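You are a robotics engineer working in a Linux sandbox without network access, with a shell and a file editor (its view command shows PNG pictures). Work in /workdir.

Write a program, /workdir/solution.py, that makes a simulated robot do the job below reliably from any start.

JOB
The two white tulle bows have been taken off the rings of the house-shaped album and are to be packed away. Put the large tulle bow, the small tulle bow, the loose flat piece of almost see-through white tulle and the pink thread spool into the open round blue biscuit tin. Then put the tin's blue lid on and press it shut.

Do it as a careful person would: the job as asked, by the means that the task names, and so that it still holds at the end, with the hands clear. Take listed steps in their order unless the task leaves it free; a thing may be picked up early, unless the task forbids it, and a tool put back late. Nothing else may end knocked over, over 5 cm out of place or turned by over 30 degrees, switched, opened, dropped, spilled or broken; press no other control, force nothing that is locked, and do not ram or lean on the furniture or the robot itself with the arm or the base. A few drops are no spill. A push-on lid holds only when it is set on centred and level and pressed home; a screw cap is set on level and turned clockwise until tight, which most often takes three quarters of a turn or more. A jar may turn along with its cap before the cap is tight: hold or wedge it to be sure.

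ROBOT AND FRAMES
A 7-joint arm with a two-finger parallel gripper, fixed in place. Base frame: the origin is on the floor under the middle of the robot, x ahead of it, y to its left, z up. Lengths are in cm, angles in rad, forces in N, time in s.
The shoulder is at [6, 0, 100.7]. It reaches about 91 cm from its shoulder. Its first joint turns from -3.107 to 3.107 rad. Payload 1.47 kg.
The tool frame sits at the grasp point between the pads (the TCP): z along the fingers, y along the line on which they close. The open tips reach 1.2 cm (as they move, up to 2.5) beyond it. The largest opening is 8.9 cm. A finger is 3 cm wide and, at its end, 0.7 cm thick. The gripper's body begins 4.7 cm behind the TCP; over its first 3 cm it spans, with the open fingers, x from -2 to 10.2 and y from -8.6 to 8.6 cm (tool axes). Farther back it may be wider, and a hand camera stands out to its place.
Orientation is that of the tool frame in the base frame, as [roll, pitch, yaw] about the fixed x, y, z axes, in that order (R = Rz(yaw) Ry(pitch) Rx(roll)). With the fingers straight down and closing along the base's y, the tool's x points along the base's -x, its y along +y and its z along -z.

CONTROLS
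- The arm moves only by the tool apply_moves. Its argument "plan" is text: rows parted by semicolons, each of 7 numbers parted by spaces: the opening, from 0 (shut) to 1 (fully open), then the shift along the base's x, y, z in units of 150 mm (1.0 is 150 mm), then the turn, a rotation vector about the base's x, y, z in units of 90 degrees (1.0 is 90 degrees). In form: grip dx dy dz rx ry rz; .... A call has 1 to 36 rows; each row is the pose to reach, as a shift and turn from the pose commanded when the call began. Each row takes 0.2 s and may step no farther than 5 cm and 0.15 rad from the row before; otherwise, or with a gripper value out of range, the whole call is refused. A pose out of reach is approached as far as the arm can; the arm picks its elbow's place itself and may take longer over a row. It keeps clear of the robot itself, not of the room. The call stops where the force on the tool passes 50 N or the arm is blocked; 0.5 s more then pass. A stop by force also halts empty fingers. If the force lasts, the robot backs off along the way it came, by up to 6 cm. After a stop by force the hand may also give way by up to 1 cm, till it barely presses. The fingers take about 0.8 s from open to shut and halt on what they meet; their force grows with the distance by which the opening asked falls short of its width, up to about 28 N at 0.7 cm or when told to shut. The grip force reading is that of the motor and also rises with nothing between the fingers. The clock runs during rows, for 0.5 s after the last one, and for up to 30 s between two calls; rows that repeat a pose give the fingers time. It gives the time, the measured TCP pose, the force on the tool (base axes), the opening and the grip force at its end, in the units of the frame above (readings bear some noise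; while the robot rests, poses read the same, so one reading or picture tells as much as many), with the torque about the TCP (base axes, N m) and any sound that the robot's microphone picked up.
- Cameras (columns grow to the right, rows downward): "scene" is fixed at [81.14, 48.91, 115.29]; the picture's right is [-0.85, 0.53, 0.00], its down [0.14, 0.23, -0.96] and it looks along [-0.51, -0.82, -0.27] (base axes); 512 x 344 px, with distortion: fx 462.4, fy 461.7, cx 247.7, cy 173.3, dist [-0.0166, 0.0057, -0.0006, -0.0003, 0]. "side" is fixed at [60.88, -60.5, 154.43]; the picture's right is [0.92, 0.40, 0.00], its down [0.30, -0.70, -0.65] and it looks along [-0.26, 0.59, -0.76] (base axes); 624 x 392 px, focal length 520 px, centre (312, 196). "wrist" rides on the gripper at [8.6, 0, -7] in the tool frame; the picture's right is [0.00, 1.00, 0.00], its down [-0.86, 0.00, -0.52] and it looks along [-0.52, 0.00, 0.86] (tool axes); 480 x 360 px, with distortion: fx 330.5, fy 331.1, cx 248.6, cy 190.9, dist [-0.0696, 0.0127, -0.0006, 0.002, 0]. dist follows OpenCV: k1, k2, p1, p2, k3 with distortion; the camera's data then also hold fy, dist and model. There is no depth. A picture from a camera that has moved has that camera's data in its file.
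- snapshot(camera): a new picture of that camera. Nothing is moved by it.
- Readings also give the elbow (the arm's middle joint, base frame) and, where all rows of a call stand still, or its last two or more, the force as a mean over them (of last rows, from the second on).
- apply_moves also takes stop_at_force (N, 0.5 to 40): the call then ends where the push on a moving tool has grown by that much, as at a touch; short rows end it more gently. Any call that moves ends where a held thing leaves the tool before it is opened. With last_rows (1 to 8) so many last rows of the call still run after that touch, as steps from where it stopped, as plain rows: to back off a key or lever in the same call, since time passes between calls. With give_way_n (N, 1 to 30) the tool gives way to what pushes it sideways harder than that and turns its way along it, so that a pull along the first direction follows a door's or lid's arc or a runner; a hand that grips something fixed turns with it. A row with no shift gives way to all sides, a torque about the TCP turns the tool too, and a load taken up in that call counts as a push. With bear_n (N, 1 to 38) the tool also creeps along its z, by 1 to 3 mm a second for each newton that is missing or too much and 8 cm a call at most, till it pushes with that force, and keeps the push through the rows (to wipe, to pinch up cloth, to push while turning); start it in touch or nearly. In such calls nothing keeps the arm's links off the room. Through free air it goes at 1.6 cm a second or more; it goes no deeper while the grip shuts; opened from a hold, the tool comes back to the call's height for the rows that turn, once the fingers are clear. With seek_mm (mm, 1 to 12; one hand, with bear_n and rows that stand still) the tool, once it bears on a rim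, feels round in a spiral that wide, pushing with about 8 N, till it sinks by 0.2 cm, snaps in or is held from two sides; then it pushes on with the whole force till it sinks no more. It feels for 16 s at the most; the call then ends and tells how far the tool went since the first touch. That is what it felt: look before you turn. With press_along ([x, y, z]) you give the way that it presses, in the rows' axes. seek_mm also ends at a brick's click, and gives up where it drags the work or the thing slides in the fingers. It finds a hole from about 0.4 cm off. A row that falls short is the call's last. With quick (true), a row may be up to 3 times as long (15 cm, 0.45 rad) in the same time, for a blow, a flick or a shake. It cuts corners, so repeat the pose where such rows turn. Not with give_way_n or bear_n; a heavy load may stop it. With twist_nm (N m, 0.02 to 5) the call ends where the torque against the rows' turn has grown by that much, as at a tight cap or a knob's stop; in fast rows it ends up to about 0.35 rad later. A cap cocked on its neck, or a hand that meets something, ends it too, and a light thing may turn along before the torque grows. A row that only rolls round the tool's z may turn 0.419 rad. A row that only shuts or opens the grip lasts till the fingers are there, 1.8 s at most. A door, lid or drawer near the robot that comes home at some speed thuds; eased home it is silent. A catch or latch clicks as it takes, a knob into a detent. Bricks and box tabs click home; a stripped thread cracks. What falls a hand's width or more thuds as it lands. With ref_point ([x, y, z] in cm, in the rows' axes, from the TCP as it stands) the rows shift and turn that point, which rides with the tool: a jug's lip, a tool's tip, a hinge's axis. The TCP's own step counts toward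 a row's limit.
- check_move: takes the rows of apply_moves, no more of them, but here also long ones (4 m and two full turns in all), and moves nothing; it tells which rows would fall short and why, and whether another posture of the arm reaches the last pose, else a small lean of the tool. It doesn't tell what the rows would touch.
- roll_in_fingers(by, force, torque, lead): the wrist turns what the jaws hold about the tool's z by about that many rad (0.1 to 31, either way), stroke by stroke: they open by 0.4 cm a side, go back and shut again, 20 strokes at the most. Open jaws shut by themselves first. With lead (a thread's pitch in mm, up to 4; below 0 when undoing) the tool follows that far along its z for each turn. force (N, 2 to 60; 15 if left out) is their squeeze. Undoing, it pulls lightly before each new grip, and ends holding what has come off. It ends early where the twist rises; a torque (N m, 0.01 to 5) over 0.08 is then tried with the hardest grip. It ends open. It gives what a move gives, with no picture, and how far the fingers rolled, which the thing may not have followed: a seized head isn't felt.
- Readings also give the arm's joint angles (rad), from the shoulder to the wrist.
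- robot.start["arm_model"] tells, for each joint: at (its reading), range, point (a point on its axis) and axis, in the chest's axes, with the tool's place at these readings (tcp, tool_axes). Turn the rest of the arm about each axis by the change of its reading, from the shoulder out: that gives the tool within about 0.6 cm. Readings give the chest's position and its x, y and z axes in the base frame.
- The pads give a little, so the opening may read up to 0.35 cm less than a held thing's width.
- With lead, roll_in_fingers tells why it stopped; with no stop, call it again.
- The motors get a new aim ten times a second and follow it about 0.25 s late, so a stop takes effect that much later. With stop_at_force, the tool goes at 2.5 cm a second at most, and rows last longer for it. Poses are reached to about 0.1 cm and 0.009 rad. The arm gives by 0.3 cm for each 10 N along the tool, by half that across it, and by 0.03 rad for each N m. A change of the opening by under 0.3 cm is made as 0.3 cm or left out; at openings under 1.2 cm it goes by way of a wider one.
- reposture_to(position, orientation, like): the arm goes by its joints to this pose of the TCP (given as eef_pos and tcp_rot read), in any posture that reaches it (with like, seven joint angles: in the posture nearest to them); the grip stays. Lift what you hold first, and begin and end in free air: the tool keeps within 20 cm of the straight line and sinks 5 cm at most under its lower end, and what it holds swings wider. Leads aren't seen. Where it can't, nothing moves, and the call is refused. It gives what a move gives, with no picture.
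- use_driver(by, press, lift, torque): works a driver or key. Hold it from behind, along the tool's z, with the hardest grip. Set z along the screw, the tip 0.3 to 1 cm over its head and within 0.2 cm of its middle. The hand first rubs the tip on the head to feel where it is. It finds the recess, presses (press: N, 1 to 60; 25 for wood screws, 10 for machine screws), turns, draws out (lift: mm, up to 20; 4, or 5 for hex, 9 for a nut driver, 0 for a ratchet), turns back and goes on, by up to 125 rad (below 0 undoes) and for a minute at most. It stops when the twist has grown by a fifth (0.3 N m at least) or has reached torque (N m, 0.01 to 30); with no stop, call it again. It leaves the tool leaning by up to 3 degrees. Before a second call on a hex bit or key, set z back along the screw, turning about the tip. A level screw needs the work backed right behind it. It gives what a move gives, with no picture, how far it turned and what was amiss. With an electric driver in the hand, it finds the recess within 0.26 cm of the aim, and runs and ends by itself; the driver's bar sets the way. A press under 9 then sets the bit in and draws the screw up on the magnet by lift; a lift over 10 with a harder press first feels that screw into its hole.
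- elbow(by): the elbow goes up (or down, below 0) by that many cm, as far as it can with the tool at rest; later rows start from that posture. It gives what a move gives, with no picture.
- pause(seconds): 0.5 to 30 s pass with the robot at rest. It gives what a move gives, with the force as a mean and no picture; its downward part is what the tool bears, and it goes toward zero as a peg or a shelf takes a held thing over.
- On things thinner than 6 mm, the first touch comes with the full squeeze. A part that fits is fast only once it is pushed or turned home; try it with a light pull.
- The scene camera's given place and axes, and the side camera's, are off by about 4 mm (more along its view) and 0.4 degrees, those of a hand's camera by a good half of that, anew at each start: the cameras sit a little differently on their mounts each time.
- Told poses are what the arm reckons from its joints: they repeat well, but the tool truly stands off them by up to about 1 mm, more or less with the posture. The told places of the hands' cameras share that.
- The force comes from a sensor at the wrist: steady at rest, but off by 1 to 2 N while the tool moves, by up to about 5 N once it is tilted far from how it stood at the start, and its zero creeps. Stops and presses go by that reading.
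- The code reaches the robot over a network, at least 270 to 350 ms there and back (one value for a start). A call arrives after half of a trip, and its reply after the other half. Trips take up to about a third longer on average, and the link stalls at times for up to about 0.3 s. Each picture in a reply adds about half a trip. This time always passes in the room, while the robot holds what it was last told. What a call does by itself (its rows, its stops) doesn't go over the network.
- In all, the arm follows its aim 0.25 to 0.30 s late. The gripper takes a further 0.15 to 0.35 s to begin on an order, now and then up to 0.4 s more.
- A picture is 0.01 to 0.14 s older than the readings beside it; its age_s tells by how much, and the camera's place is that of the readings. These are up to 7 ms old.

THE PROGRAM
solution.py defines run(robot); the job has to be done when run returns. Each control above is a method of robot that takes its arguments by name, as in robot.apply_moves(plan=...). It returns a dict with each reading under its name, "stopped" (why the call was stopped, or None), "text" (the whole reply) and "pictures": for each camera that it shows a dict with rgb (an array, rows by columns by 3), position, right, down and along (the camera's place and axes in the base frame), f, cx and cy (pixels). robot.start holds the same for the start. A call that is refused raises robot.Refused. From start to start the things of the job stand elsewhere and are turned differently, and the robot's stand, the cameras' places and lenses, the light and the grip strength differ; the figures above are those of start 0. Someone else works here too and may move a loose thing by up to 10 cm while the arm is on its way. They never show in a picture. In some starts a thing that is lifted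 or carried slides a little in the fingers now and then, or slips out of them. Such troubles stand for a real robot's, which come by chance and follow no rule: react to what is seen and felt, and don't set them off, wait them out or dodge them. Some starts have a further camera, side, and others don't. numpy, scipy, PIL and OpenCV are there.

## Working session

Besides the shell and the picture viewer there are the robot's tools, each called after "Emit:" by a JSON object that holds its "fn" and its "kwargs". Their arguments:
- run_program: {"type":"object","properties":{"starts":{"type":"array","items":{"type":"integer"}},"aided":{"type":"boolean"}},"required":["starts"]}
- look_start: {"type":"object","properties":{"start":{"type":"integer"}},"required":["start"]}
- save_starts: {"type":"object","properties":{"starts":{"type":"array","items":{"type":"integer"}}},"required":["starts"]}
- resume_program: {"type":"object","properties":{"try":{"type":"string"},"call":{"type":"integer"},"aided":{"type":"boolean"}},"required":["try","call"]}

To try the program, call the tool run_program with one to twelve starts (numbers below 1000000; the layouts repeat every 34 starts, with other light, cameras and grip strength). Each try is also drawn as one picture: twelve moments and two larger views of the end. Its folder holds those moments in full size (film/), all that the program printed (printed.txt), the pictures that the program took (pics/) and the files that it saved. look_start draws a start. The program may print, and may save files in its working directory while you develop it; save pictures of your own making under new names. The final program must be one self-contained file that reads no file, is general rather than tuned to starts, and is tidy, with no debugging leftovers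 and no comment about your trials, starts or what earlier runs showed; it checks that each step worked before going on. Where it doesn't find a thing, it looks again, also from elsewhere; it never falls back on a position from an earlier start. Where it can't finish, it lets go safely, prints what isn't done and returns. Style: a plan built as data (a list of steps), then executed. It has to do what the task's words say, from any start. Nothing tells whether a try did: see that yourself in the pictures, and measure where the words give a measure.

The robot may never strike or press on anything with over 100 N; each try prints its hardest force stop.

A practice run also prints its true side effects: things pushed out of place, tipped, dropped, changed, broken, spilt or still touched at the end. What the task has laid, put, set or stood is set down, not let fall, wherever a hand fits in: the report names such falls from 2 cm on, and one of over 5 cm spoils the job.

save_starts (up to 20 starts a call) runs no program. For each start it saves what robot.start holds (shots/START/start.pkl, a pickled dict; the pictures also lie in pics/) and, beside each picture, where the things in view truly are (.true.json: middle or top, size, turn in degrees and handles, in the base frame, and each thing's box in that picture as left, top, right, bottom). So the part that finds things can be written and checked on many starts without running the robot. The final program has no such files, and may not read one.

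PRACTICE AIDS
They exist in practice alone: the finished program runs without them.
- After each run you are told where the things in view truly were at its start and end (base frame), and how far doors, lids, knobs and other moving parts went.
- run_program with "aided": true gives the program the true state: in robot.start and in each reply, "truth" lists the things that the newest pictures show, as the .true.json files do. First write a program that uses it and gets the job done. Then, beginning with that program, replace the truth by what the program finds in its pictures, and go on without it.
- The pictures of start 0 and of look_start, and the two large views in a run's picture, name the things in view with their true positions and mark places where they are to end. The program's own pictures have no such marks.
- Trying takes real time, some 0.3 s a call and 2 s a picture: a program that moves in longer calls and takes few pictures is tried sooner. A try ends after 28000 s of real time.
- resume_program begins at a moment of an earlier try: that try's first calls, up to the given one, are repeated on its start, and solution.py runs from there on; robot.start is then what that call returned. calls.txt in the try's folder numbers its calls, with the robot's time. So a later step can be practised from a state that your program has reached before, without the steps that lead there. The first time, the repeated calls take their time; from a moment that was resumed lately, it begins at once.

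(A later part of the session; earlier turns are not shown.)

View /workdir/dev/m_side0.png

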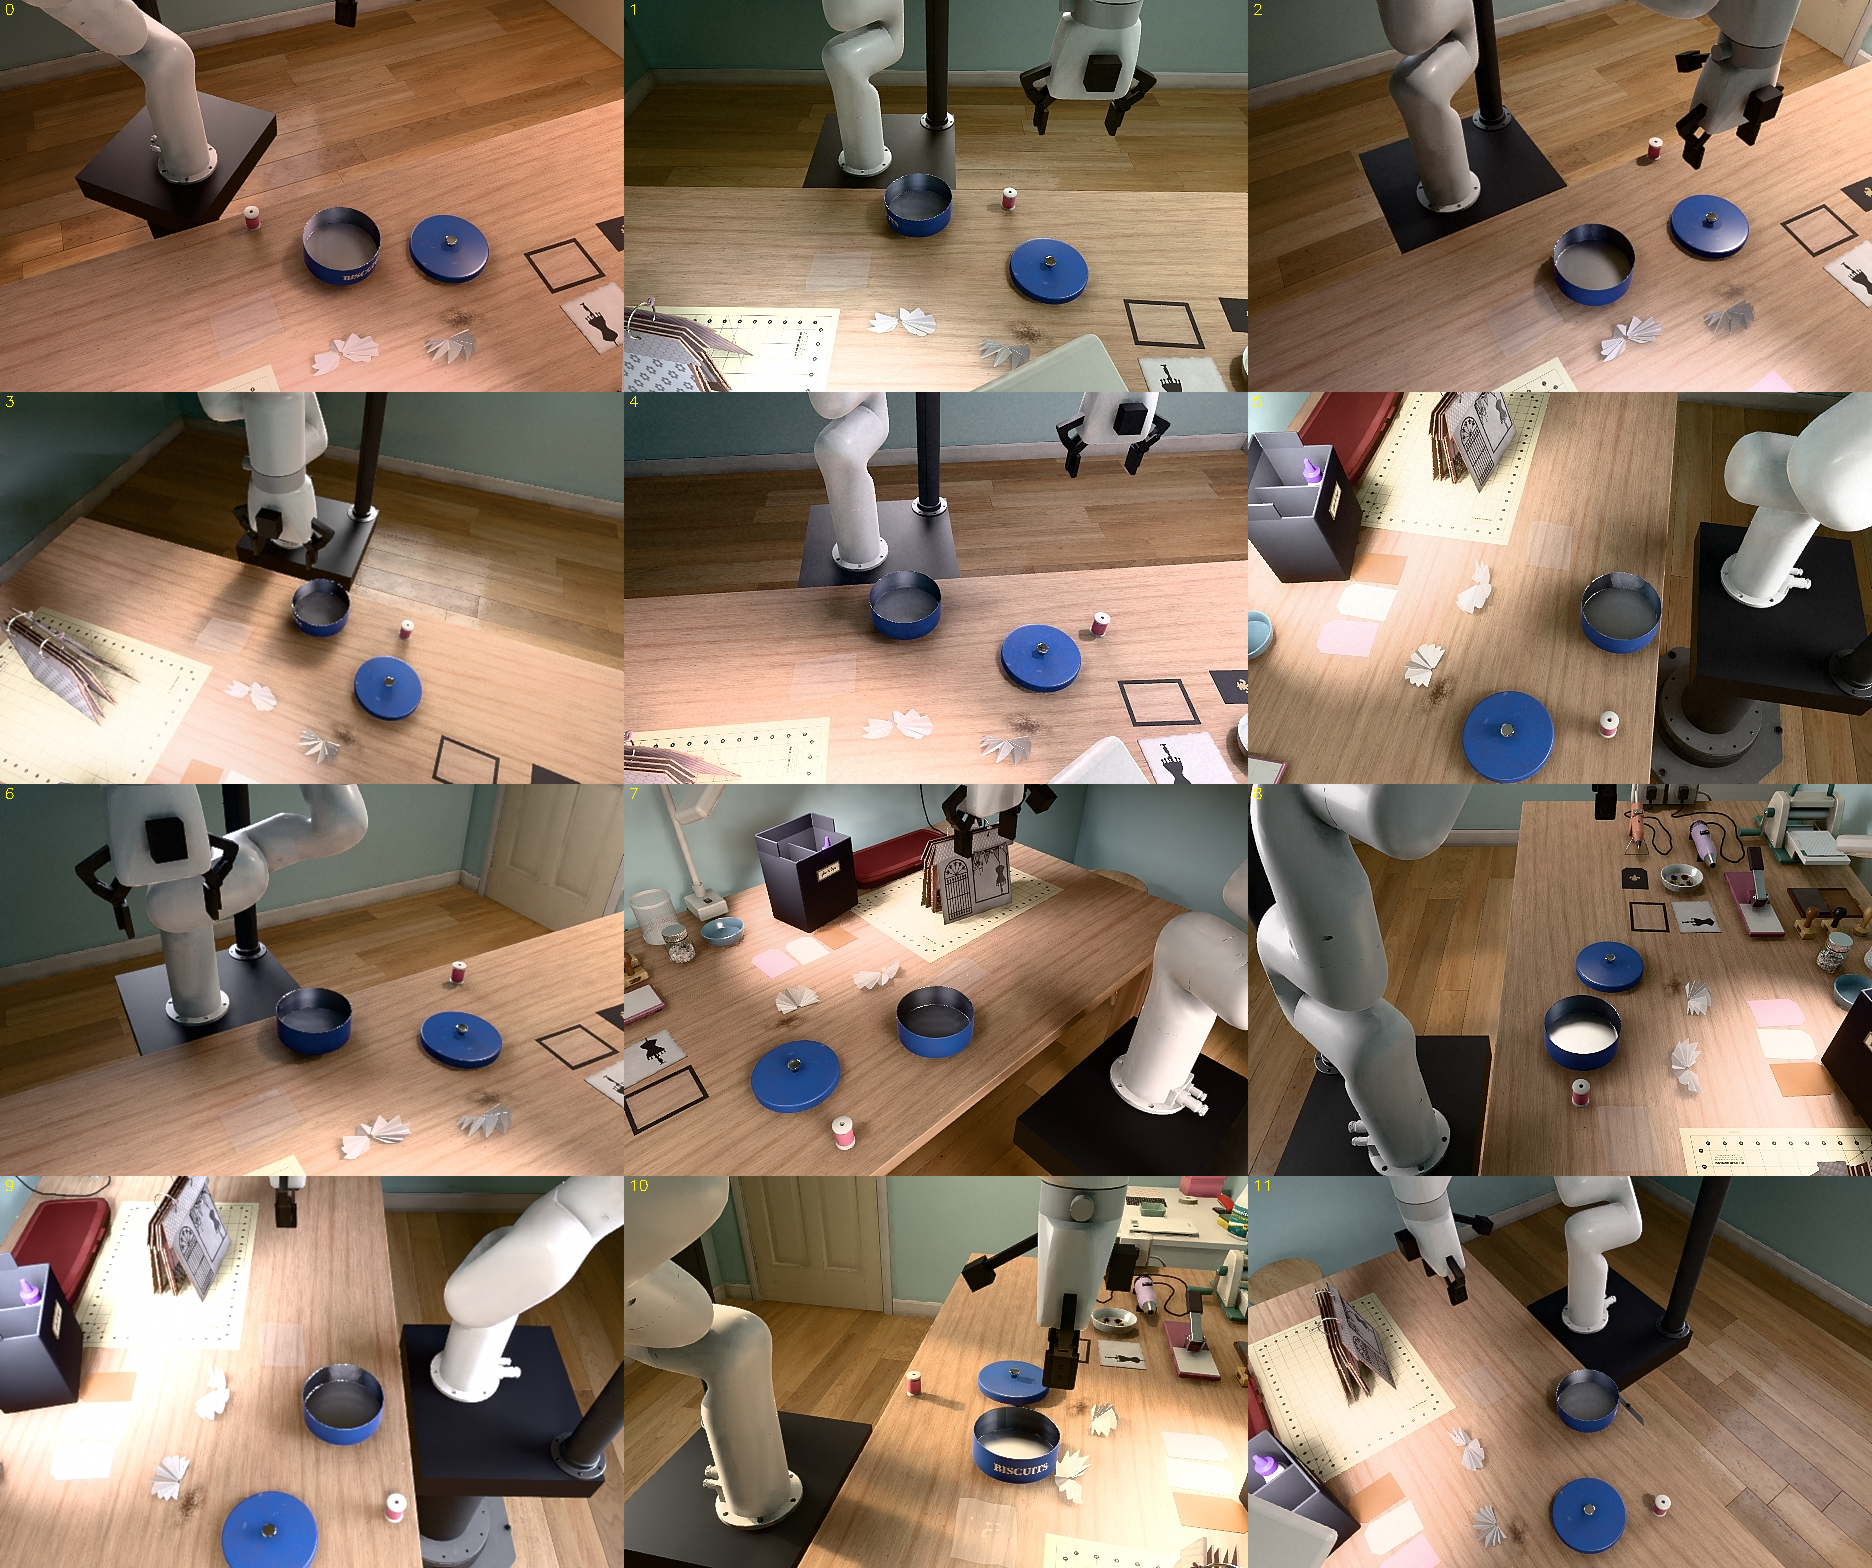

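View /workdir/dev/m_scene0.png

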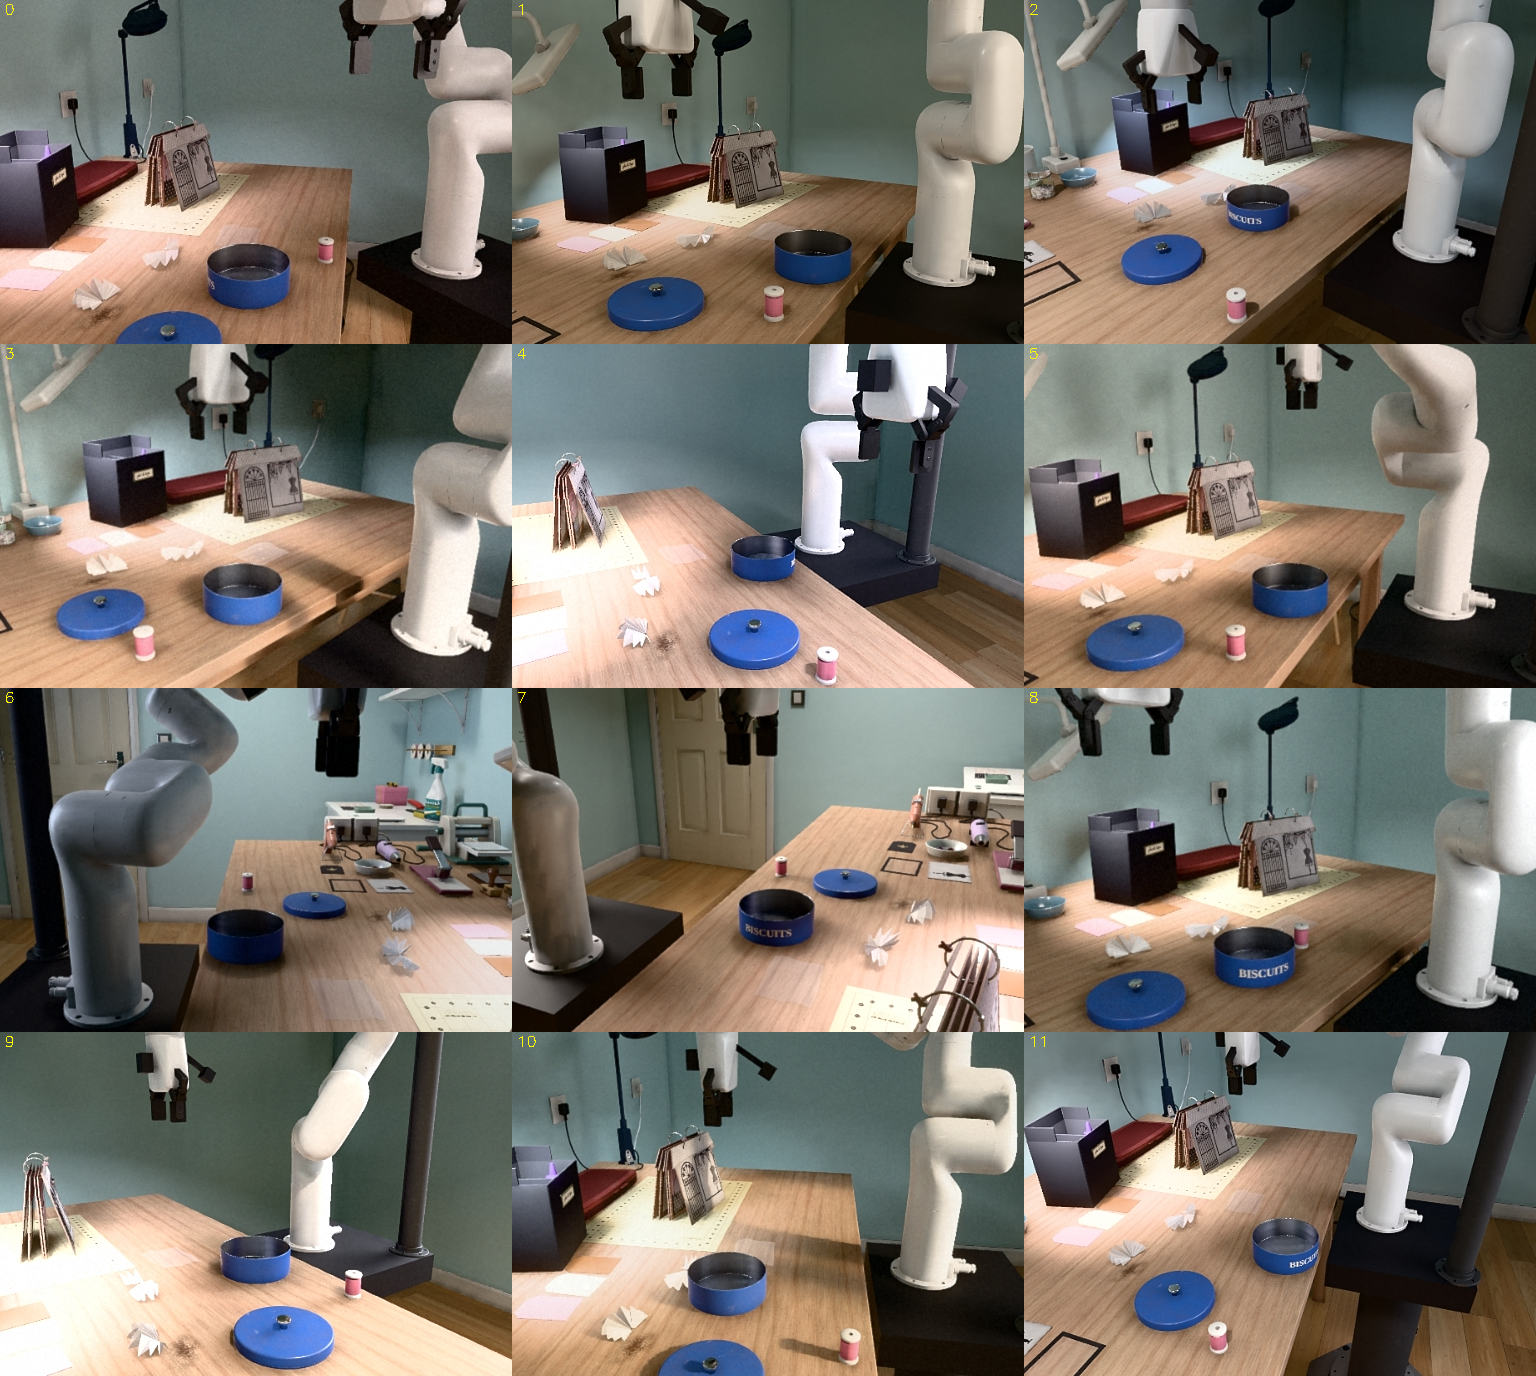

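View /workdir/dev/m_wrist0.png

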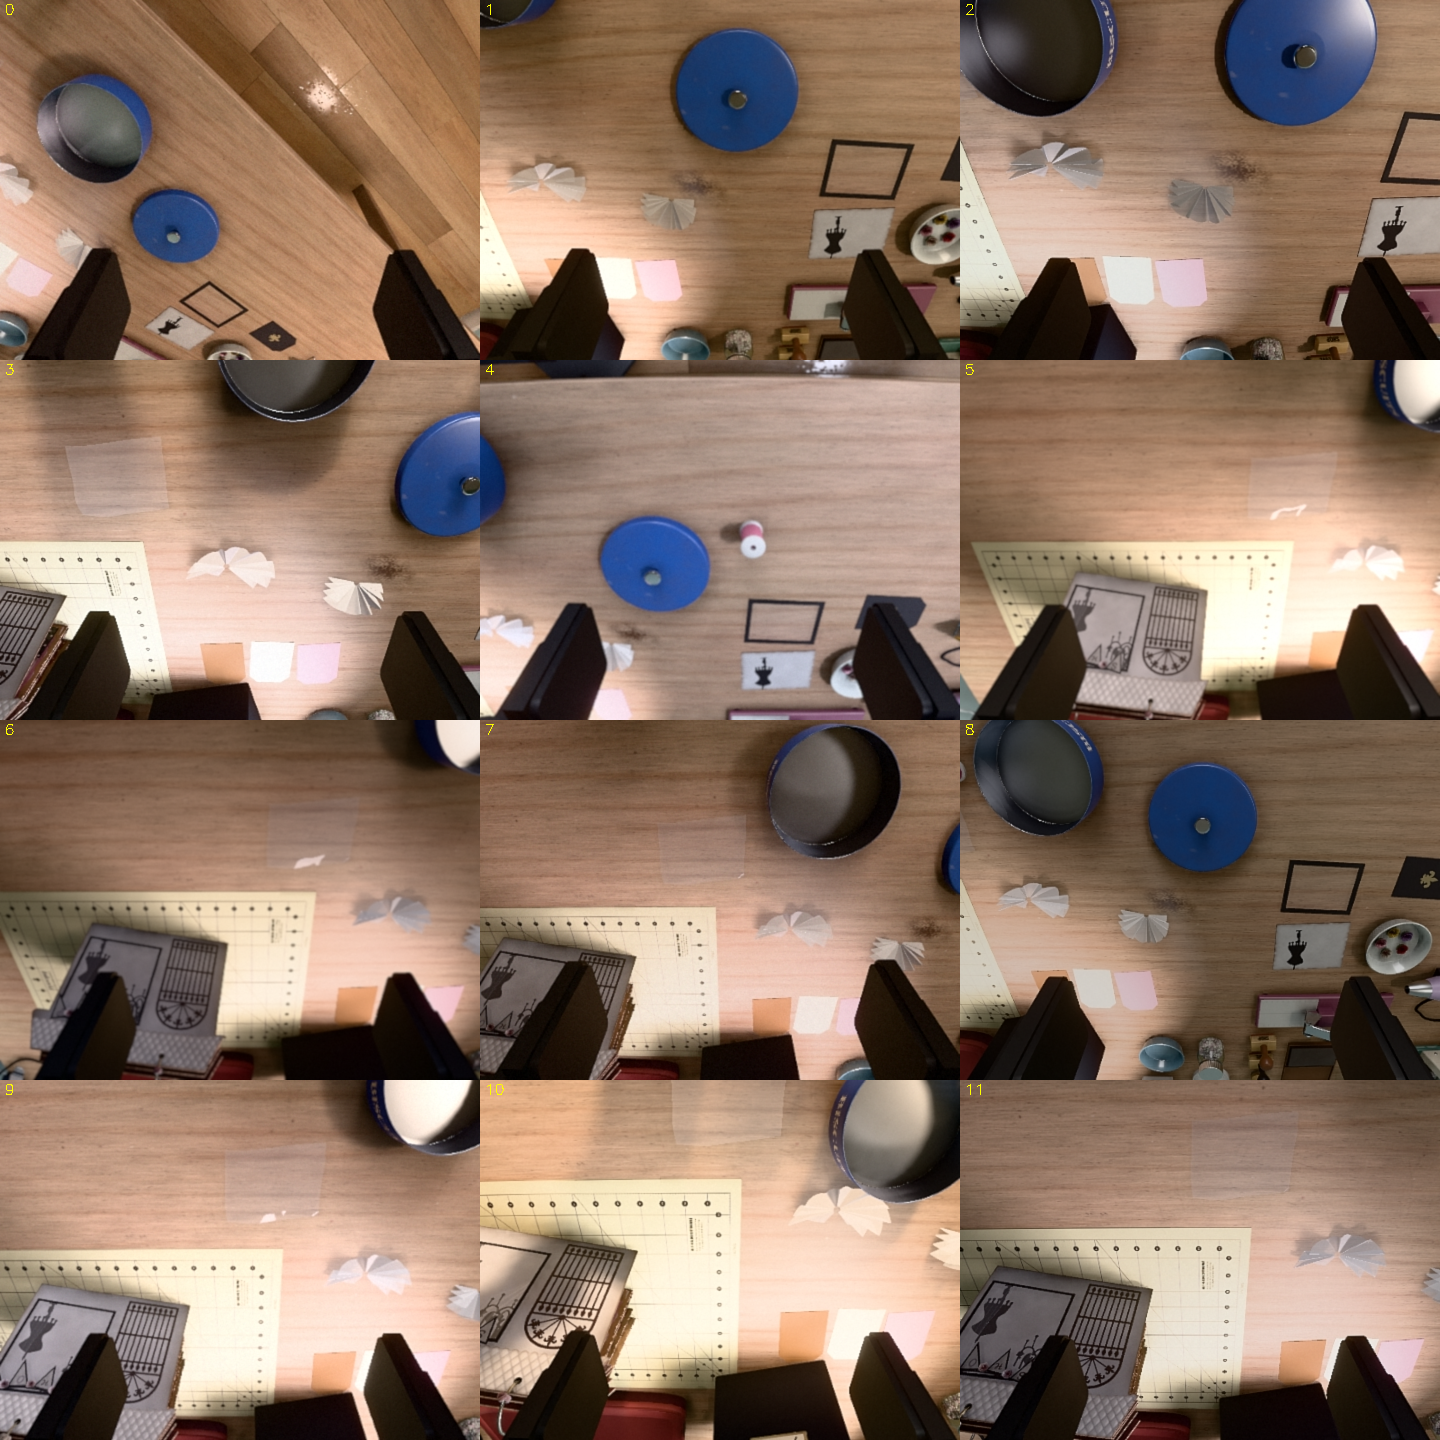

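View /workdir/dev/m_side1.png

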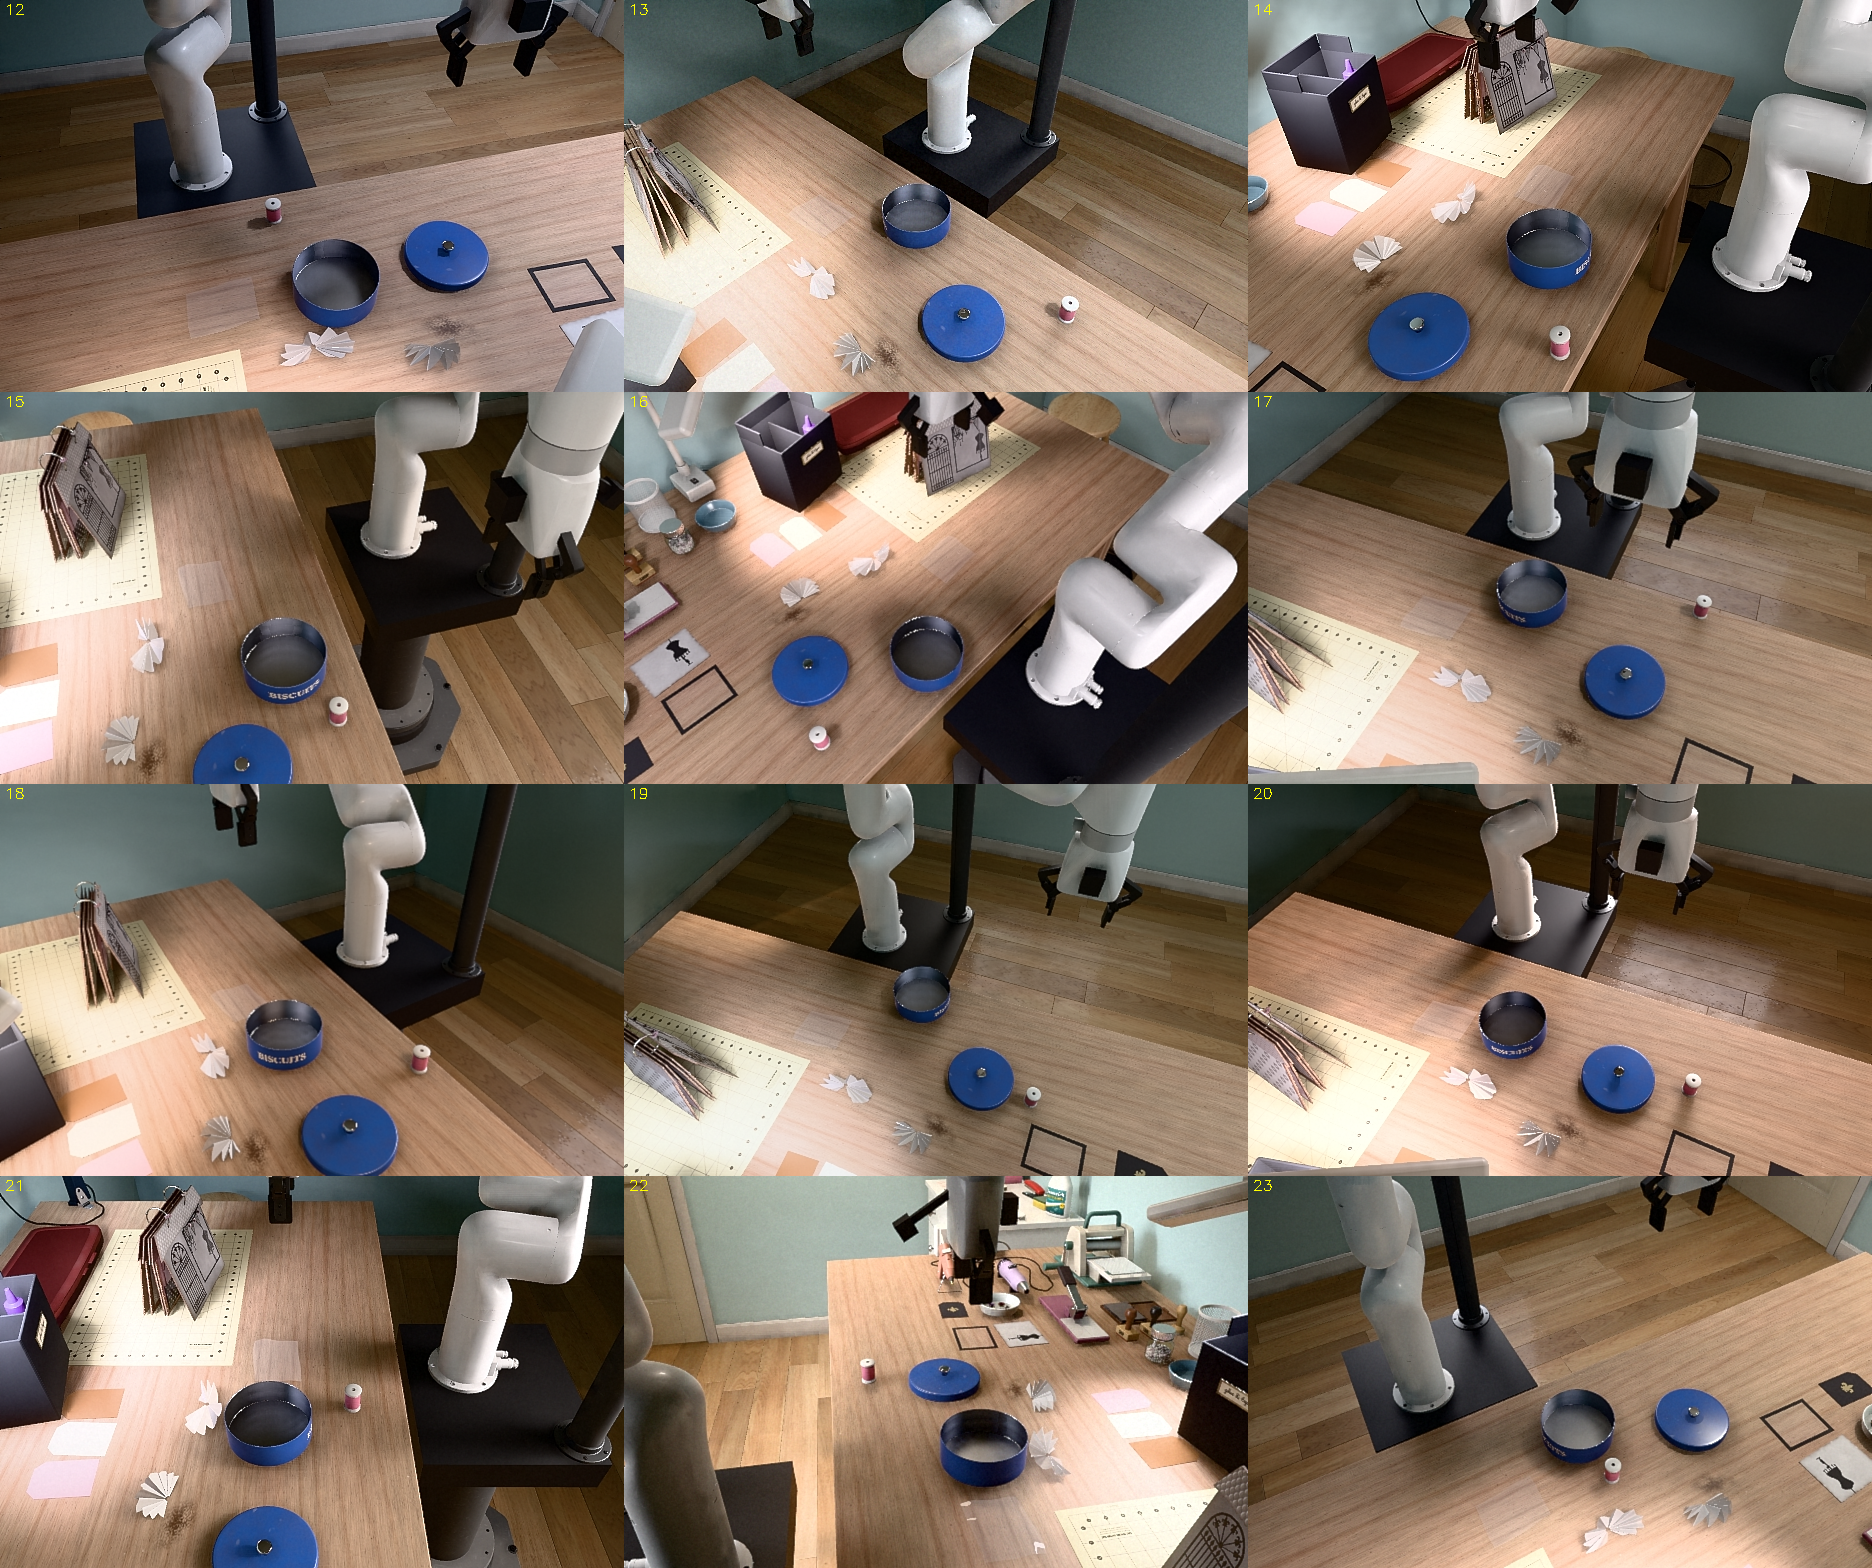

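View /workdir/dev/m_scene2.png

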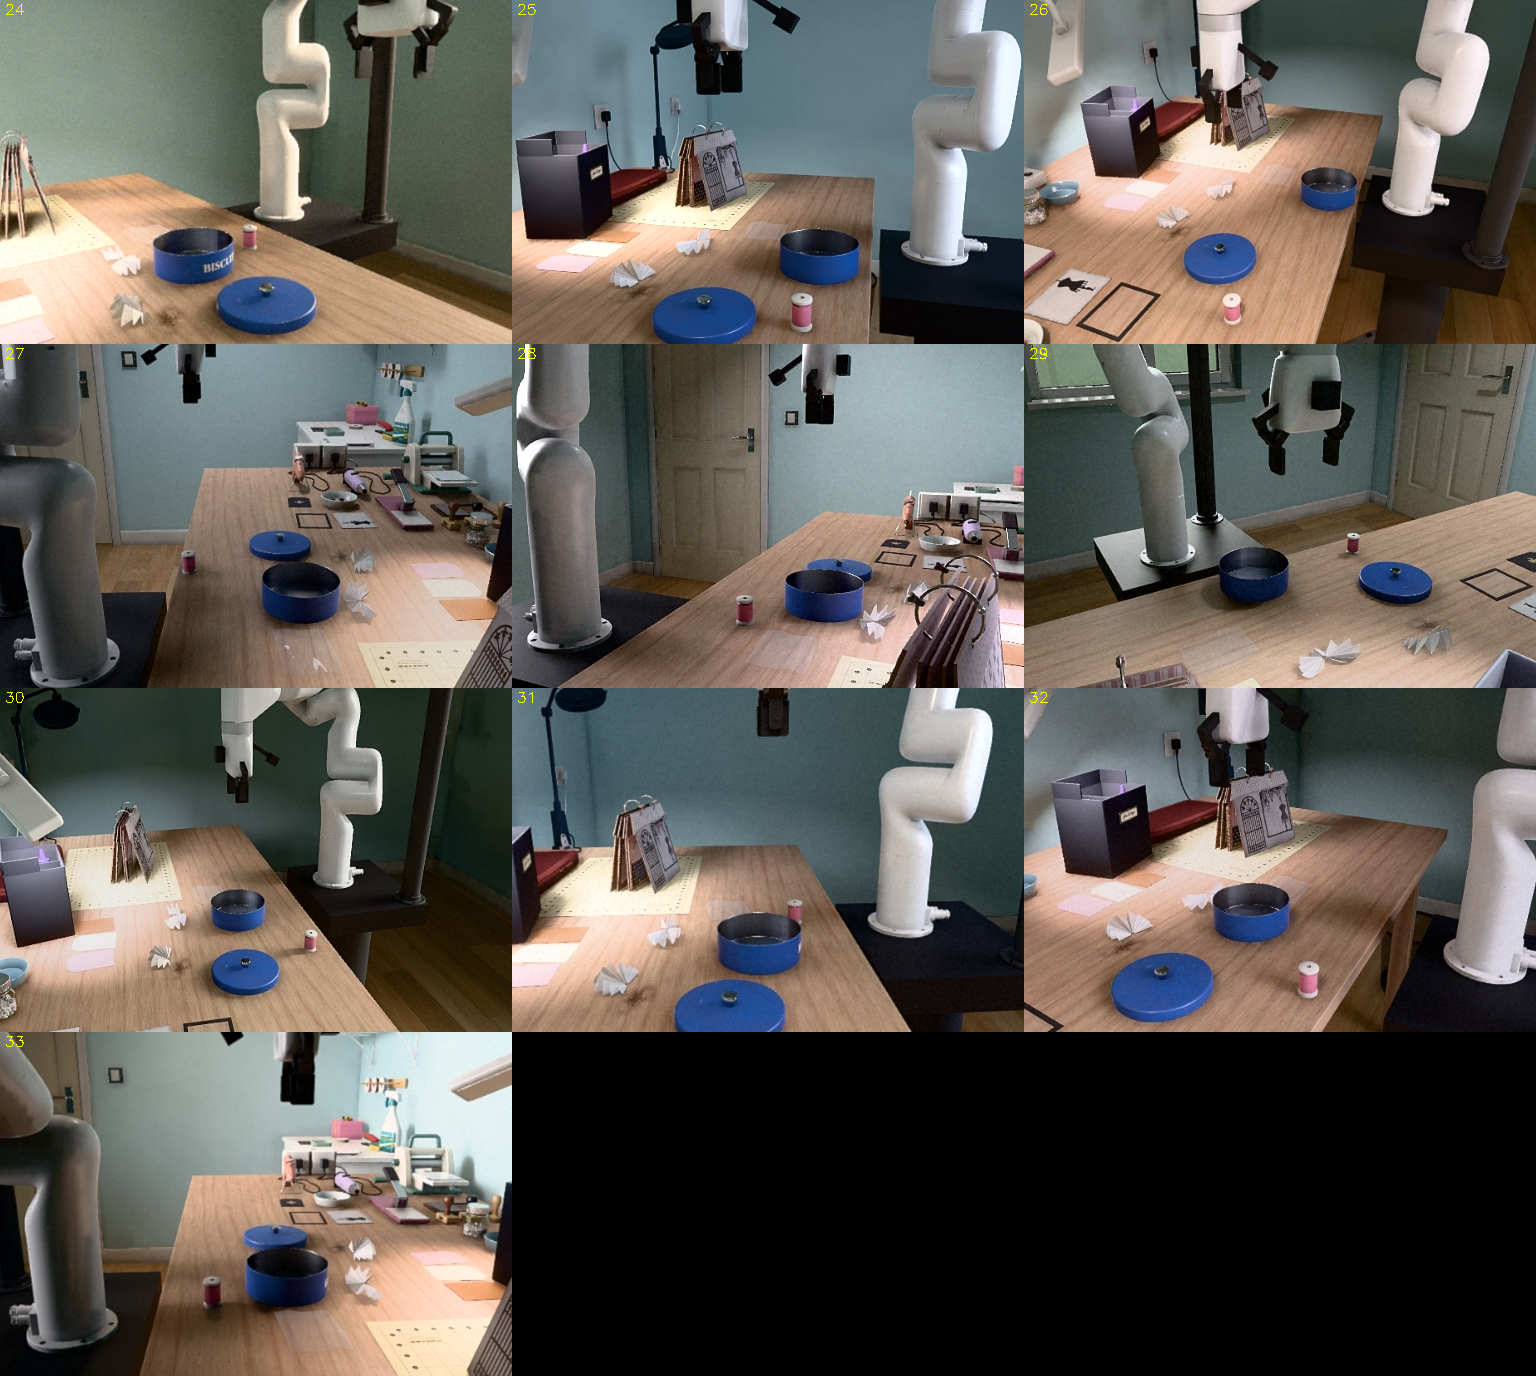

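```bash
cd /workdir; cat > dev/base.py <<'E'
import numpy as np, cv2, time, pickle
from scipy.spatial.transform import Rotation as Rot

def down(yaw=0.0, lean=0.0):
    return Rot.from_euler('z', yaw) * Rot.from_euler('y', lean) * Rot.from_matrix(np.diag([-1.0, 1.0, -1.0]))

class Arm:
    def __init__(s, robot):
        s.robot = robot; s.last = robot.start; s.grip = min(1.0, robot.start['gripper_width'] / 8.88); s.truth = {}; s.n = 0
        s.note(robot.start)
    def note(s, r):
        if 'eef_pos' in r: s.last = r
        for t in r.get('truth', []) or []: s.truth[t['name']] = t
        return r
    @property
    def pos(s): return np.array(s.last['eef_pos'], float)
    @property
    def rot(s): return Rot.from_euler('xyz', s.last['tcp_rot'])
    def rows(s, way, step=4.5, turn=0.14):
        p0, r0 = s.pos, s.rot; p, r, g = p0, r0, s.grip; out = []
        for q, rq, gq in way:
            q = p if q is None else np.array(q, float); rq = r if rq is None else rq; gq = g if gq is None else gq
            v = (rq * r.inv()).as_rotvec()
            n = max(1, int(np.ceil(max(np.linalg.norm(q - p) / step, np.linalg.norm(v) / turn))))
            for k in range(1, n + 1):
                out.append([gq, *((p + (q - p) * k / n - p0) / 15), *((Rot.from_rotvec(v * k / n) * r * r0.inv()).as_rotvec() / (np.pi / 2))])
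            p, r, g = q, rq, gq
        return out
    def go(s, *way, step=4.5, turn=0.14, tag='', **kw):
        rows = s.rows(way, step, turn)
        t0 = time.time()
        r = s.robot.apply_moves(plan='; '.join(' '.join(f'{v:.5f}' for v in row) for row in rows), **kw)
        s.grip = rows[-1][0]; s.note(r)
        print(tag, 't', r['t'], r['eef_pos'], r['tcp_rot'], 'F', r['wrist_force'], 'M', r['moment'], 'w', r['gripper_width'], r['gripper_force'], r['stopped'], list(r.get('pictures', {})), 'real', round(time.time() - t0, 1))
        return r
    def snap(s, cam='wrist'):
        r = s.note(s.robot.snapshot(camera=cam)); return r['pictures'][cam]
E
cat > dev/e1.py <<'E'
def run(robot):
    a = Arm(robot)
    T = a.truth
    b = np.array(T['large tulle bow']['centre'])
    r = a.go(([38, 18, 112], down(0, 0.54), 1))
    print(r['text']); print(r.keys())
    a.snap()
    a.go(([b[0]+3, b[1], 88], down(0, 0.54), 1)); a.snap()
    a.go(([b[0], b[1], 84], down(0, 0), 1)); a.snap()
    a.go(([b[0], b[1], 84], down(0, 0), 0.5)); a.snap()
    r=a.go(([b[0], b[1], 84], down(0, 0), 0.0)); a.snap()
    print(r['text'])
    s = np.array([56,28.8])
    a.go(([s[0]+3, s[1], 88], down(0, 0.54), 1)); a.snap()
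    a.go(([43, 0, 92], down(0, 0.54), 1)); a.snap()
    for g in (1,.75,.5,.35,.2,.1,0):
        a.go(([35, -12, 84], down(0, 0), g))
        r=a.go(([35, -12, 76], None, None), stop_at_force=3, step=1,tag='touch')
    print(r['text'])
    a.go(([35, -12, 90], down(0, 0), g))
    for k,v in T.items(): print(v)
E
cat dev/base.py dev/e1.py > solution.py
```

```text
(no output)
```

Emit:
{"fn": "run_program", "kwargs": {"starts": [1], "aided": true}}

```text
start 1: the program ran to its end; ended at 57 s after 29 calls; force stops 0; side effects: none; picture: runs/003_start1/film.png
truly, at the start (base frame, cm): tulle piece middle [40.4, -0.3, 76.3], its own corners [[35.8, 5.1, 76.0], [36.6, -5.6, 76.0], [44.8, -5.6, 76.0], [44.0, 5.1, 76.0]], 100% lying open; biscuit tin middle [25.4, 13.7, 78.5], turned 21.0 degrees; thread spool middle [23.3, 32.3, 78.1], turned -77.0 degrees; large tulle bow middle [51.4, 12.0, 77.2], its own corners [[53.1, 6.4, 77.7], [49.1, 12.9, 76.4], [54.1, 15.5, 77.3], [52.6, 17.7, 78.1]], 49% lying open; small tulle bow middle [56.0, 28.8, 76.7], its own corners [[57.9, 30.8, 79.1], [58.2, 28.7, 78.8], [57.6, 26.4, 78.4], [57.3, 32.0, 78.7]], 35% lying open; lid middle [40.0, 38.0, 77.7], turned -90.0 degrees; window frame middle [50.4, 55.5, 76.1], turned -93.0 degrees; window backing middle [61.2, 55.5, 76.1], turned -88.0 degrees
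truly, at the end (base frame, cm): tulle piece middle [40.4, -0.3, 76.3], its own corners [[35.8, 5.1, 76.0], [36.6, -5.6, 76.0], [44.8, -5.6, 76.0], [44.0, 5.1, 76.0]], 100% lying open; biscuit tin middle [25.4, 13.7, 78.5], turned 21.0 degrees; thread spool middle [23.3, 32.3, 78.1], turned -77.0 degrees; large tulle bow middle [51.4, 12.0, 77.2], its own corners [[53.1, 6.4, 77.7], [49.1, 12.9, 76.4], [54.1, 15.5, 77.3], [52.6, 17.7, 78.1]], 49% lying open; small tulle bow middle [56.0, 28.8, 76.7], its own corners [[57.9, 30.8, 79.1], [58.2, 28.7, 78.8], [57.6, 26.4, 78.4], [57.3, 32.0, 78.7]], 35% lying open; album cover middle [57.9, -22.0, 86.0], turned to 24.8 degrees (shut 0.0, open 255.0); large tulle bow knot middle [60.3, -18.0, 95.4], turned to 0.0 degrees (shut 0.0, open 188.0); card tag middle [61.6, -17.6, 82.5], turned -100.0 degrees; striped album page middle [61.0, -22.0, 84.7], turned to 9.2 degrees (shut 0.0, open 255.0); flowered album page middle [61.5, -22.5, 85.0], turned to 9.6 degrees (shut 0.0, open 255.0); dotted album page middle [63.3, -22.7, 85.0], turned to 2.8 degrees (shut 0.0, open 255.0); mini album middle [63.1, -22.8, 86.6], turned -90.0 degrees; card tag middle [71.2, 10.5, 76.1], turned -87.0 degrees
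truly, parts that move: desk lamp head turns from 0 (shut) to 50 (open) degrees: 0 at the start, 0 to 6.5 on the way, 6.5 at the end; large tulle bow knot turns from 0 (shut) to 188 (open) degrees: 0 at the start, 0 to 0 on the way, 0 at the end; album cover turns from 0 (shut) to 255 (open) degrees: 24.8 at the start, 24.8 to 24.8 on the way, 24.8 at the end; striped album page turns from 0 (shut) to 255 (open) degrees: 9.2 at the start, 9.2 to 9.2 on the way, 9.2 at the end; flowered album page turns from 0 (shut) to 255 (open) degrees: 9.6 at the start, 9.6 to 9.6 on the way, 9.6 at the end; dotted album page turns from 0 (shut) to 255 (open) degrees: 2.8 at the start, 2.8 to 2.8 on the way, 2.8 at the end
6.7], 'corners': [[58.8, 31.4, 76.0], [54.8, 32.2, 76.4], [53.9, 25.0, 76.0], [57.2, 24.7, 76.0]], 'top_z': 79.2, 'own_corners': [[57.9, 30.8, 79.1], [58.2, 28.7, 78.8], [57.6, 26.4, 78.4], [57.3, 32.0, 78.7]], 'lies_open': 0.35}
{'name': 'lid', 'centre': [40.0, 38.0, 77.7], 'size': [14.2, 14.2, 3.4], 'yaw': -90.0, 'tilt': 0, 'foot_top_z': [76.0, 79.4], 'handles': [[40.0, 38.0, 78.9]]}
{'name': 'window frame', 'centre': [50.4, 55.5, 76.1], 'size': [11.0, 8.6, 0.2], 'yaw': -93.0, 'tilt': 0, 'foot_top_z': [76.0, 76.2]}
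{'name': 'window backing', 'centre': [61.2, 55.5, 76.1], 'size': [11.8, 9.4, 0.2], 'yaw': -88.0, 'tilt': 0, 'foot_top_z': [76.0, 76.2]}
{'name': 'desk lamp head', 'centre': [82.5, 23.0, 114.1], 'moves': 'turns', 'axis': [0.46, -0.8, 0.4], 'pivot': [82.6, 24.1, 116.1], 'now': 6.5, 'shut_open': [0.0, 50.0]}
{'name': 'card tag', 'centre': [71.2, 10.5, 76.1], 'size': [6.6, 9.5, 0.1], 'yaw': -87.0, 'tilt': 0, 'foot_top_z': [76.0, 76.1]}
{'name': 'desk caddy', 'centre': [83.2, 7.4, 86.5], 'size': [17.0, 12.5, 21.0], 'yaw': -77.0, 'tilt': 0, 'foot_top_z': [76.0, 97.0]}
{'name': 'large tulle bow knot', 'centre': [60.3, -18.0, 95.4], 'moves': 'turns', 'axis': [0.18, 0.98, 0.0], 'pivot': [63.3, -12.3, 94.7], 'now': 0.0, 'shut_open': [0.0, 188.0]}
{'name': 'album cover', 'centre': [57.9, -22.0, 86.0], 'handles': [[54.9, -31.4, 81.0]], 'moves': 'turns', 'axis': [0.18, 0.98, 0.0], 'pivot': [63.3, -12.3, 94.7], 'now': 24.8, 'shut_open': [0.0, 255.0]}
{'name': 'striped album page', 'centre': [61.0, -22.0, 84.7], 'handles': [[59.3, -31.9, 81.4]], 'moves': 'turns', 'axis': [0.18, 0.98, 0.0], 'pivot': [63.3, -12.3, 94.7], 'now': 9.2, 'shut_open': [0.0, 255.0]}
{'name': 'flowered album page', 'centre': [61.5, -22.5, 85.0], 'handles': [[59.9, -32.0, 81.4]], 'moves': 'turns', 'axis': [0.18, 0.98, 0.0], 'pivot': [63.3, -12.3, 94.7], 'now': 9.6, 'shut_open': [0.0, 255.0]}
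{'name': 'dotted album page', 'centre': [63.3, -22.7, 85.0], 'handles': [[62.1, -32.4, 81.1]], 'moves': 'turns', 'axis': [0.18, 0.98, 0.0], 'pivot': [63.3, -12.3, 94.7], 'now': 2.8, 'shut_open': [0.0, 255.0]}
{'name': 'bead dish', 'centre': [87.5, 29.0, 77.3], 'size': [9.2, 9.0, 2.7], 'yaw': -90.0, 'tilt': 0, 'foot_top_z': [76.0, 78.7]}
{'name': 'rose dish', 'centre': [60.0, 69.0, 77.3], 'size': [10.4, 10.1, 2.7], 'yaw': -90.0, 'tilt': 0, 'foot_top_z': [76.0, 78.7]}
{'name': 'mini album', 'centre': [63.1, -22.8, 86.6], 'size': [22.7, 9.3, 20.9], 'yaw': -90.0, 'tilt': 0, 'foot_top_z': [76.1, 97.0]}
```

```bash
cd /workdir; ls runs/003_start1 runs/003_start1/*/ | head -120; grep -v "^{" runs/003_start1/printed.txt | cut -c1-260; cat runs/003_start1/calls.txt | cut -c1-150 | head -8
```

```text
runs/003_start1:
calls.txt
film
film.png
pics
printed.txt
solution.py

runs/003_start1/film/:
00_0s.png
01_7s.png
02_14s.png
03_20s.png
04_25s.png
05_31s.png
06_31s.png
07_36s.png
08_41s.png
09_47s.png
10_52s.png
11_57s.png

runs/003_start1/pics/:
000_scene.json
000_scene.png
000_side.json
000_side.png
000_wrist.json
000_wrist.png
002_wrist.json
002_wrist.png
004_wrist.json
004_wrist.png
007_wrist.json
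007_wrist.png
009_wrist.json
009_wrist.png
011_wrist.json
011_wrist.png
014_wrist.json
014_wrist.png
016_wrist.json
016_wrist.png
 t 1.8 [37.97, 18.08, 112.02] [-3.14, -0.539, 3.14] F [-0.1, 0.0, 0.0] M [0.0, 0.05, -0.03] w 8.87 0.1 None [] real 1.1
t: 1.8
eef_pos: [37.97, 18.08, 112.02]
tcp_rot: [-3.14, -0.539, 3.14]
wrist_force: [-0.1, 0.0, 0.0]
moment: [0.0, 0.05, -0.03]
gripper_width: 8.87
gripper_force: 0.1
joint angles: [0.564, 0.065, -0.204, 1.524, 0.218, 2.056, -2.731]
elbow: [12.49, 2.89, 129.59]
joints allow a turn about the tool's z of: [5.76, -0.175]
chest position: [-0.01, -0.01, 100.69]
chest axes: [[1.0, -0.0001, 0.0], [0.0001, 1.0, 0.0], [0.0, 0.0, 1.0]]
dict_keys(['stopped', 'text', 't', 'eef_pos', 'tcp_rot', 'wrist_force', 'moment', 'gripper_width', 'gripper_force', 'joint angles', 'elbow', "joints allow a turn about the tool's z of", 'chest position', 'chest axes', 'truth', 'pictures'])
 t 4.5 [54.49, 11.98, 88.01] [3.14, -0.541, -3.14] F [0.0, 0.1, 0.4] M [-0.02, 0.01, -0.01] w 8.87 0.0 None [] real 1.4
 t 6.8 [51.33, 11.95, 83.98] [-3.142, -0.002, 3.14] F [0.2, 0.0, 0.0] M [0.01, 0.02, -0.01] w 8.87 0.0 None [] real 1.2
 t 9.2 [51.44, 11.99, 84.01] [3.14, 0.0, 3.14] F [0.0, 0.0, 0.1] M [0.01, 0.0, 0.01] w 4.48 0.0 None [] real 1.1
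 t 11.3 [51.4, 12.08, 84.01] [-3.142, 0.001, 3.142] F [-0.2, -0.1, 0.0] M [0.02, -0.03, 0.0] w 0.0 22.1 None [] real 1.1
t: 11.3
eef_pos: [51.4, 12.08, 84.01]
tcp_rot: [-3.142, 0.001, 3.142]
wrist_force: [-0.2, -0.1, 0.0]
moment: [0.02, -0.03, 0.0]
gripper_width: 0.0
gripper_force: 22.1
joint angles: [0.55, 0.188, -0.293, 2.217, 0.079, 0.747, -2.939]
elbow: [15.71, 4.1, 128.5]
joints allow a turn about the tool's z of: [6.283, -0.175]
chest position: [-0.01, -0.01, 100.69]
chest axes: [[1.0, 0.0, 0.0], [0.0, 1.0, 0.0], [0.0, 0.0, 1.0]]
 t 14.1 [58.32, 28.25, 87.97] [3.138, -0.512, -3.133] F [-0.1, 0.0, 0.1] M [0.01, 0.02, -0.02] w 8.83 0.1 None [] real 1.9
 t 17.5 [43.24, -0.25, 91.86] [-3.135, -0.541, 3.136] F [-0.1, -0.1, 0.0] M [0.01, 0.02, -0.03] w 8.83 0.0 None [] real 2.0
 t 20.1 [34.97, -12.01, 83.97] [3.138, 0.002, -3.14] F [-0.2, -0.2, 0.0] M [0.01, -0.02, 0.0] w 8.83 0.0 None [] real 1.3
touch t 24.0 [35.01, -11.95, 77.24] [3.141, -0.002, -3.14] F [-0.5, 0.7, 1.4] M [-0.09, -0.02, -0.01] w 8.87 0.1 stopped in row 8: the force on the tool changed by as much as was asked; the commanded pose now lies on the row's line, as far along as the tool go
 t 25.3 [35.0, -12.07, 84.05] [3.141, 0.0, -3.14] F [-0.3, 0.1, -0.2] M [-0.03, -0.05, 0.0] w 6.69 0.0 None [] real 0.8
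touch t 28.9 [35.01, -11.98, 78.01] [3.141, 0.0, -3.138] F [-1.9, 0.8, 6.9] M [0.0, 0.1, 0.0] w 6.4 6.1 stopped in row 8: the force on the tool changed by as much as was asked; the commanded pose now lies on the row's line, as far along as the tool got [] real
 t 30.8 [34.97, -12.08, 83.93] [-3.141, 0.0, 3.135] F [-0.2, 0.0, -0.2] M [0.01, -0.04, 0.0] w 4.41 0.2 None [] real 1.1
touch t 34.3 [35.02, -11.95, 78.38] [-3.141, 0.0, 3.135] F [-0.6, -0.1, 1.2] M [0.02, -0.02, 0.0] w 4.41 0.0 stopped in row 7: the force on the tool changed by as much as was asked; the commanded pose now lies on the row's line, as far along as the tool got []
 t 36.1 [34.92, -11.99, 83.96] [-3.14, 0.004, -3.138] F [0.2, -0.1, -0.3] M [0.01, 0.02, -0.01] w 3.08 0.0 None [] real 1.1
touch t 39.5 [34.99, -12.02, 78.49] [-3.14, 0.002, -3.136] F [0.0, 0.0, 0.8] M [0.02, -0.01, -0.01] w 3.08 0.1 stopped in row 7: the force on the tool changed by as much as was asked; the commanded pose now lies on the row's line, as far along as the tool got 
 t 41.4 [35.03, -12.01, 84.01] [3.141, -0.003, 3.138] F [0.2, -0.1, -0.1] M [0.01, 0.04, -0.01] w 1.77 0.0 None [] real 1.3
touch t 44.8 [34.97, -12.02, 78.52] [3.141, -0.002, 3.138] F [-0.4, -0.1, 1.2] M [0.0, 0.0, 0.0] w 1.77 0.0 stopped in row 7: the force on the tool changed by as much as was asked; the commanded pose now lies on the row's line, as far along as the tool got [] 
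 t 46.7 [35.05, -11.99, 83.97] [3.141, -0.002, 3.138] F [-0.4, 0.1, -0.4] M [-0.01, -0.06, 0.0] w 0.97 0.1 None [] real 1.4
touch t 50.1 [34.96, -12.0, 78.54] [3.141, -0.002, 3.138] F [-0.4, -0.1, 0.6] M [0.02, -0.02, 0.0] w 0.97 0.0 stopped in row 7: the force on the tool changed by as much as was asked; the commanded pose now lies on the row's line, as far along as the tool got [
 t 52.0 [35.01, -11.99, 83.99] [-3.14, 0.0, -3.138] F [0.2, 0.0, -0.1] M [0.0, 0.03, 0.0] w 0.0 21.8 None [] real 1.5
touch t 55.4 [35.02, -11.97, 78.43] [3.141, 0.0, -3.136] F [-0.3, 0.0, 1.0] M [0.03, 0.0, 0.01] w 0.0 21.6 stopped in row 7: the force on the tool changed by as much as was asked; the commanded pose now lies on the row's line, as far along as the tool got [] r
t: 55.4
eef_pos: [35.02, -11.97, 78.43]
tcp_rot: [3.141, 0.0, -3.136]
wrist_force: [-0.3, 0.0, 1.0]
moment: [0.03, 0.0, 0.01]
gripper_width: 0.0
gripper_force: 21.6
joint angles: [-2.203, 0.658, 1.663, 2.723, -1.021, 0.798, -2.81]
elbow: [-0.09, -17.3, 124.19]
joints allow a turn about the tool's z of: [6.283, -0.349]
chest position: [-0.01, 0.01, 100.7]
chest axes: [[1.0, 0.0, 0.0], [0.0, 1.0, 0.0], [0.0, 0.0, 1.0]]
hardest press of base, trunk or arm so far: 33 N
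stopped in row 7: the force on the tool changed by as much as was asked; the commanded pose now lies on the row's line, as far along as the tool got
 t 56.9 [34.98, -12.03, 90.02] [3.14, 0.005, 3.138] F [-0.2, 0.1, -0.2] M [-0.02, -0.04, -0.01] w 0.0 21.5 None [] real 1.4
1 1.8 s apply_moves
2 2.1 s snapshot
3 4.5 s apply_moves
4 4.8 s snapshot
5 6.8 s apply_moves
6 7.1 s snapshot
7 9.2 s apply_moves
8 9.5 s snapshot
```

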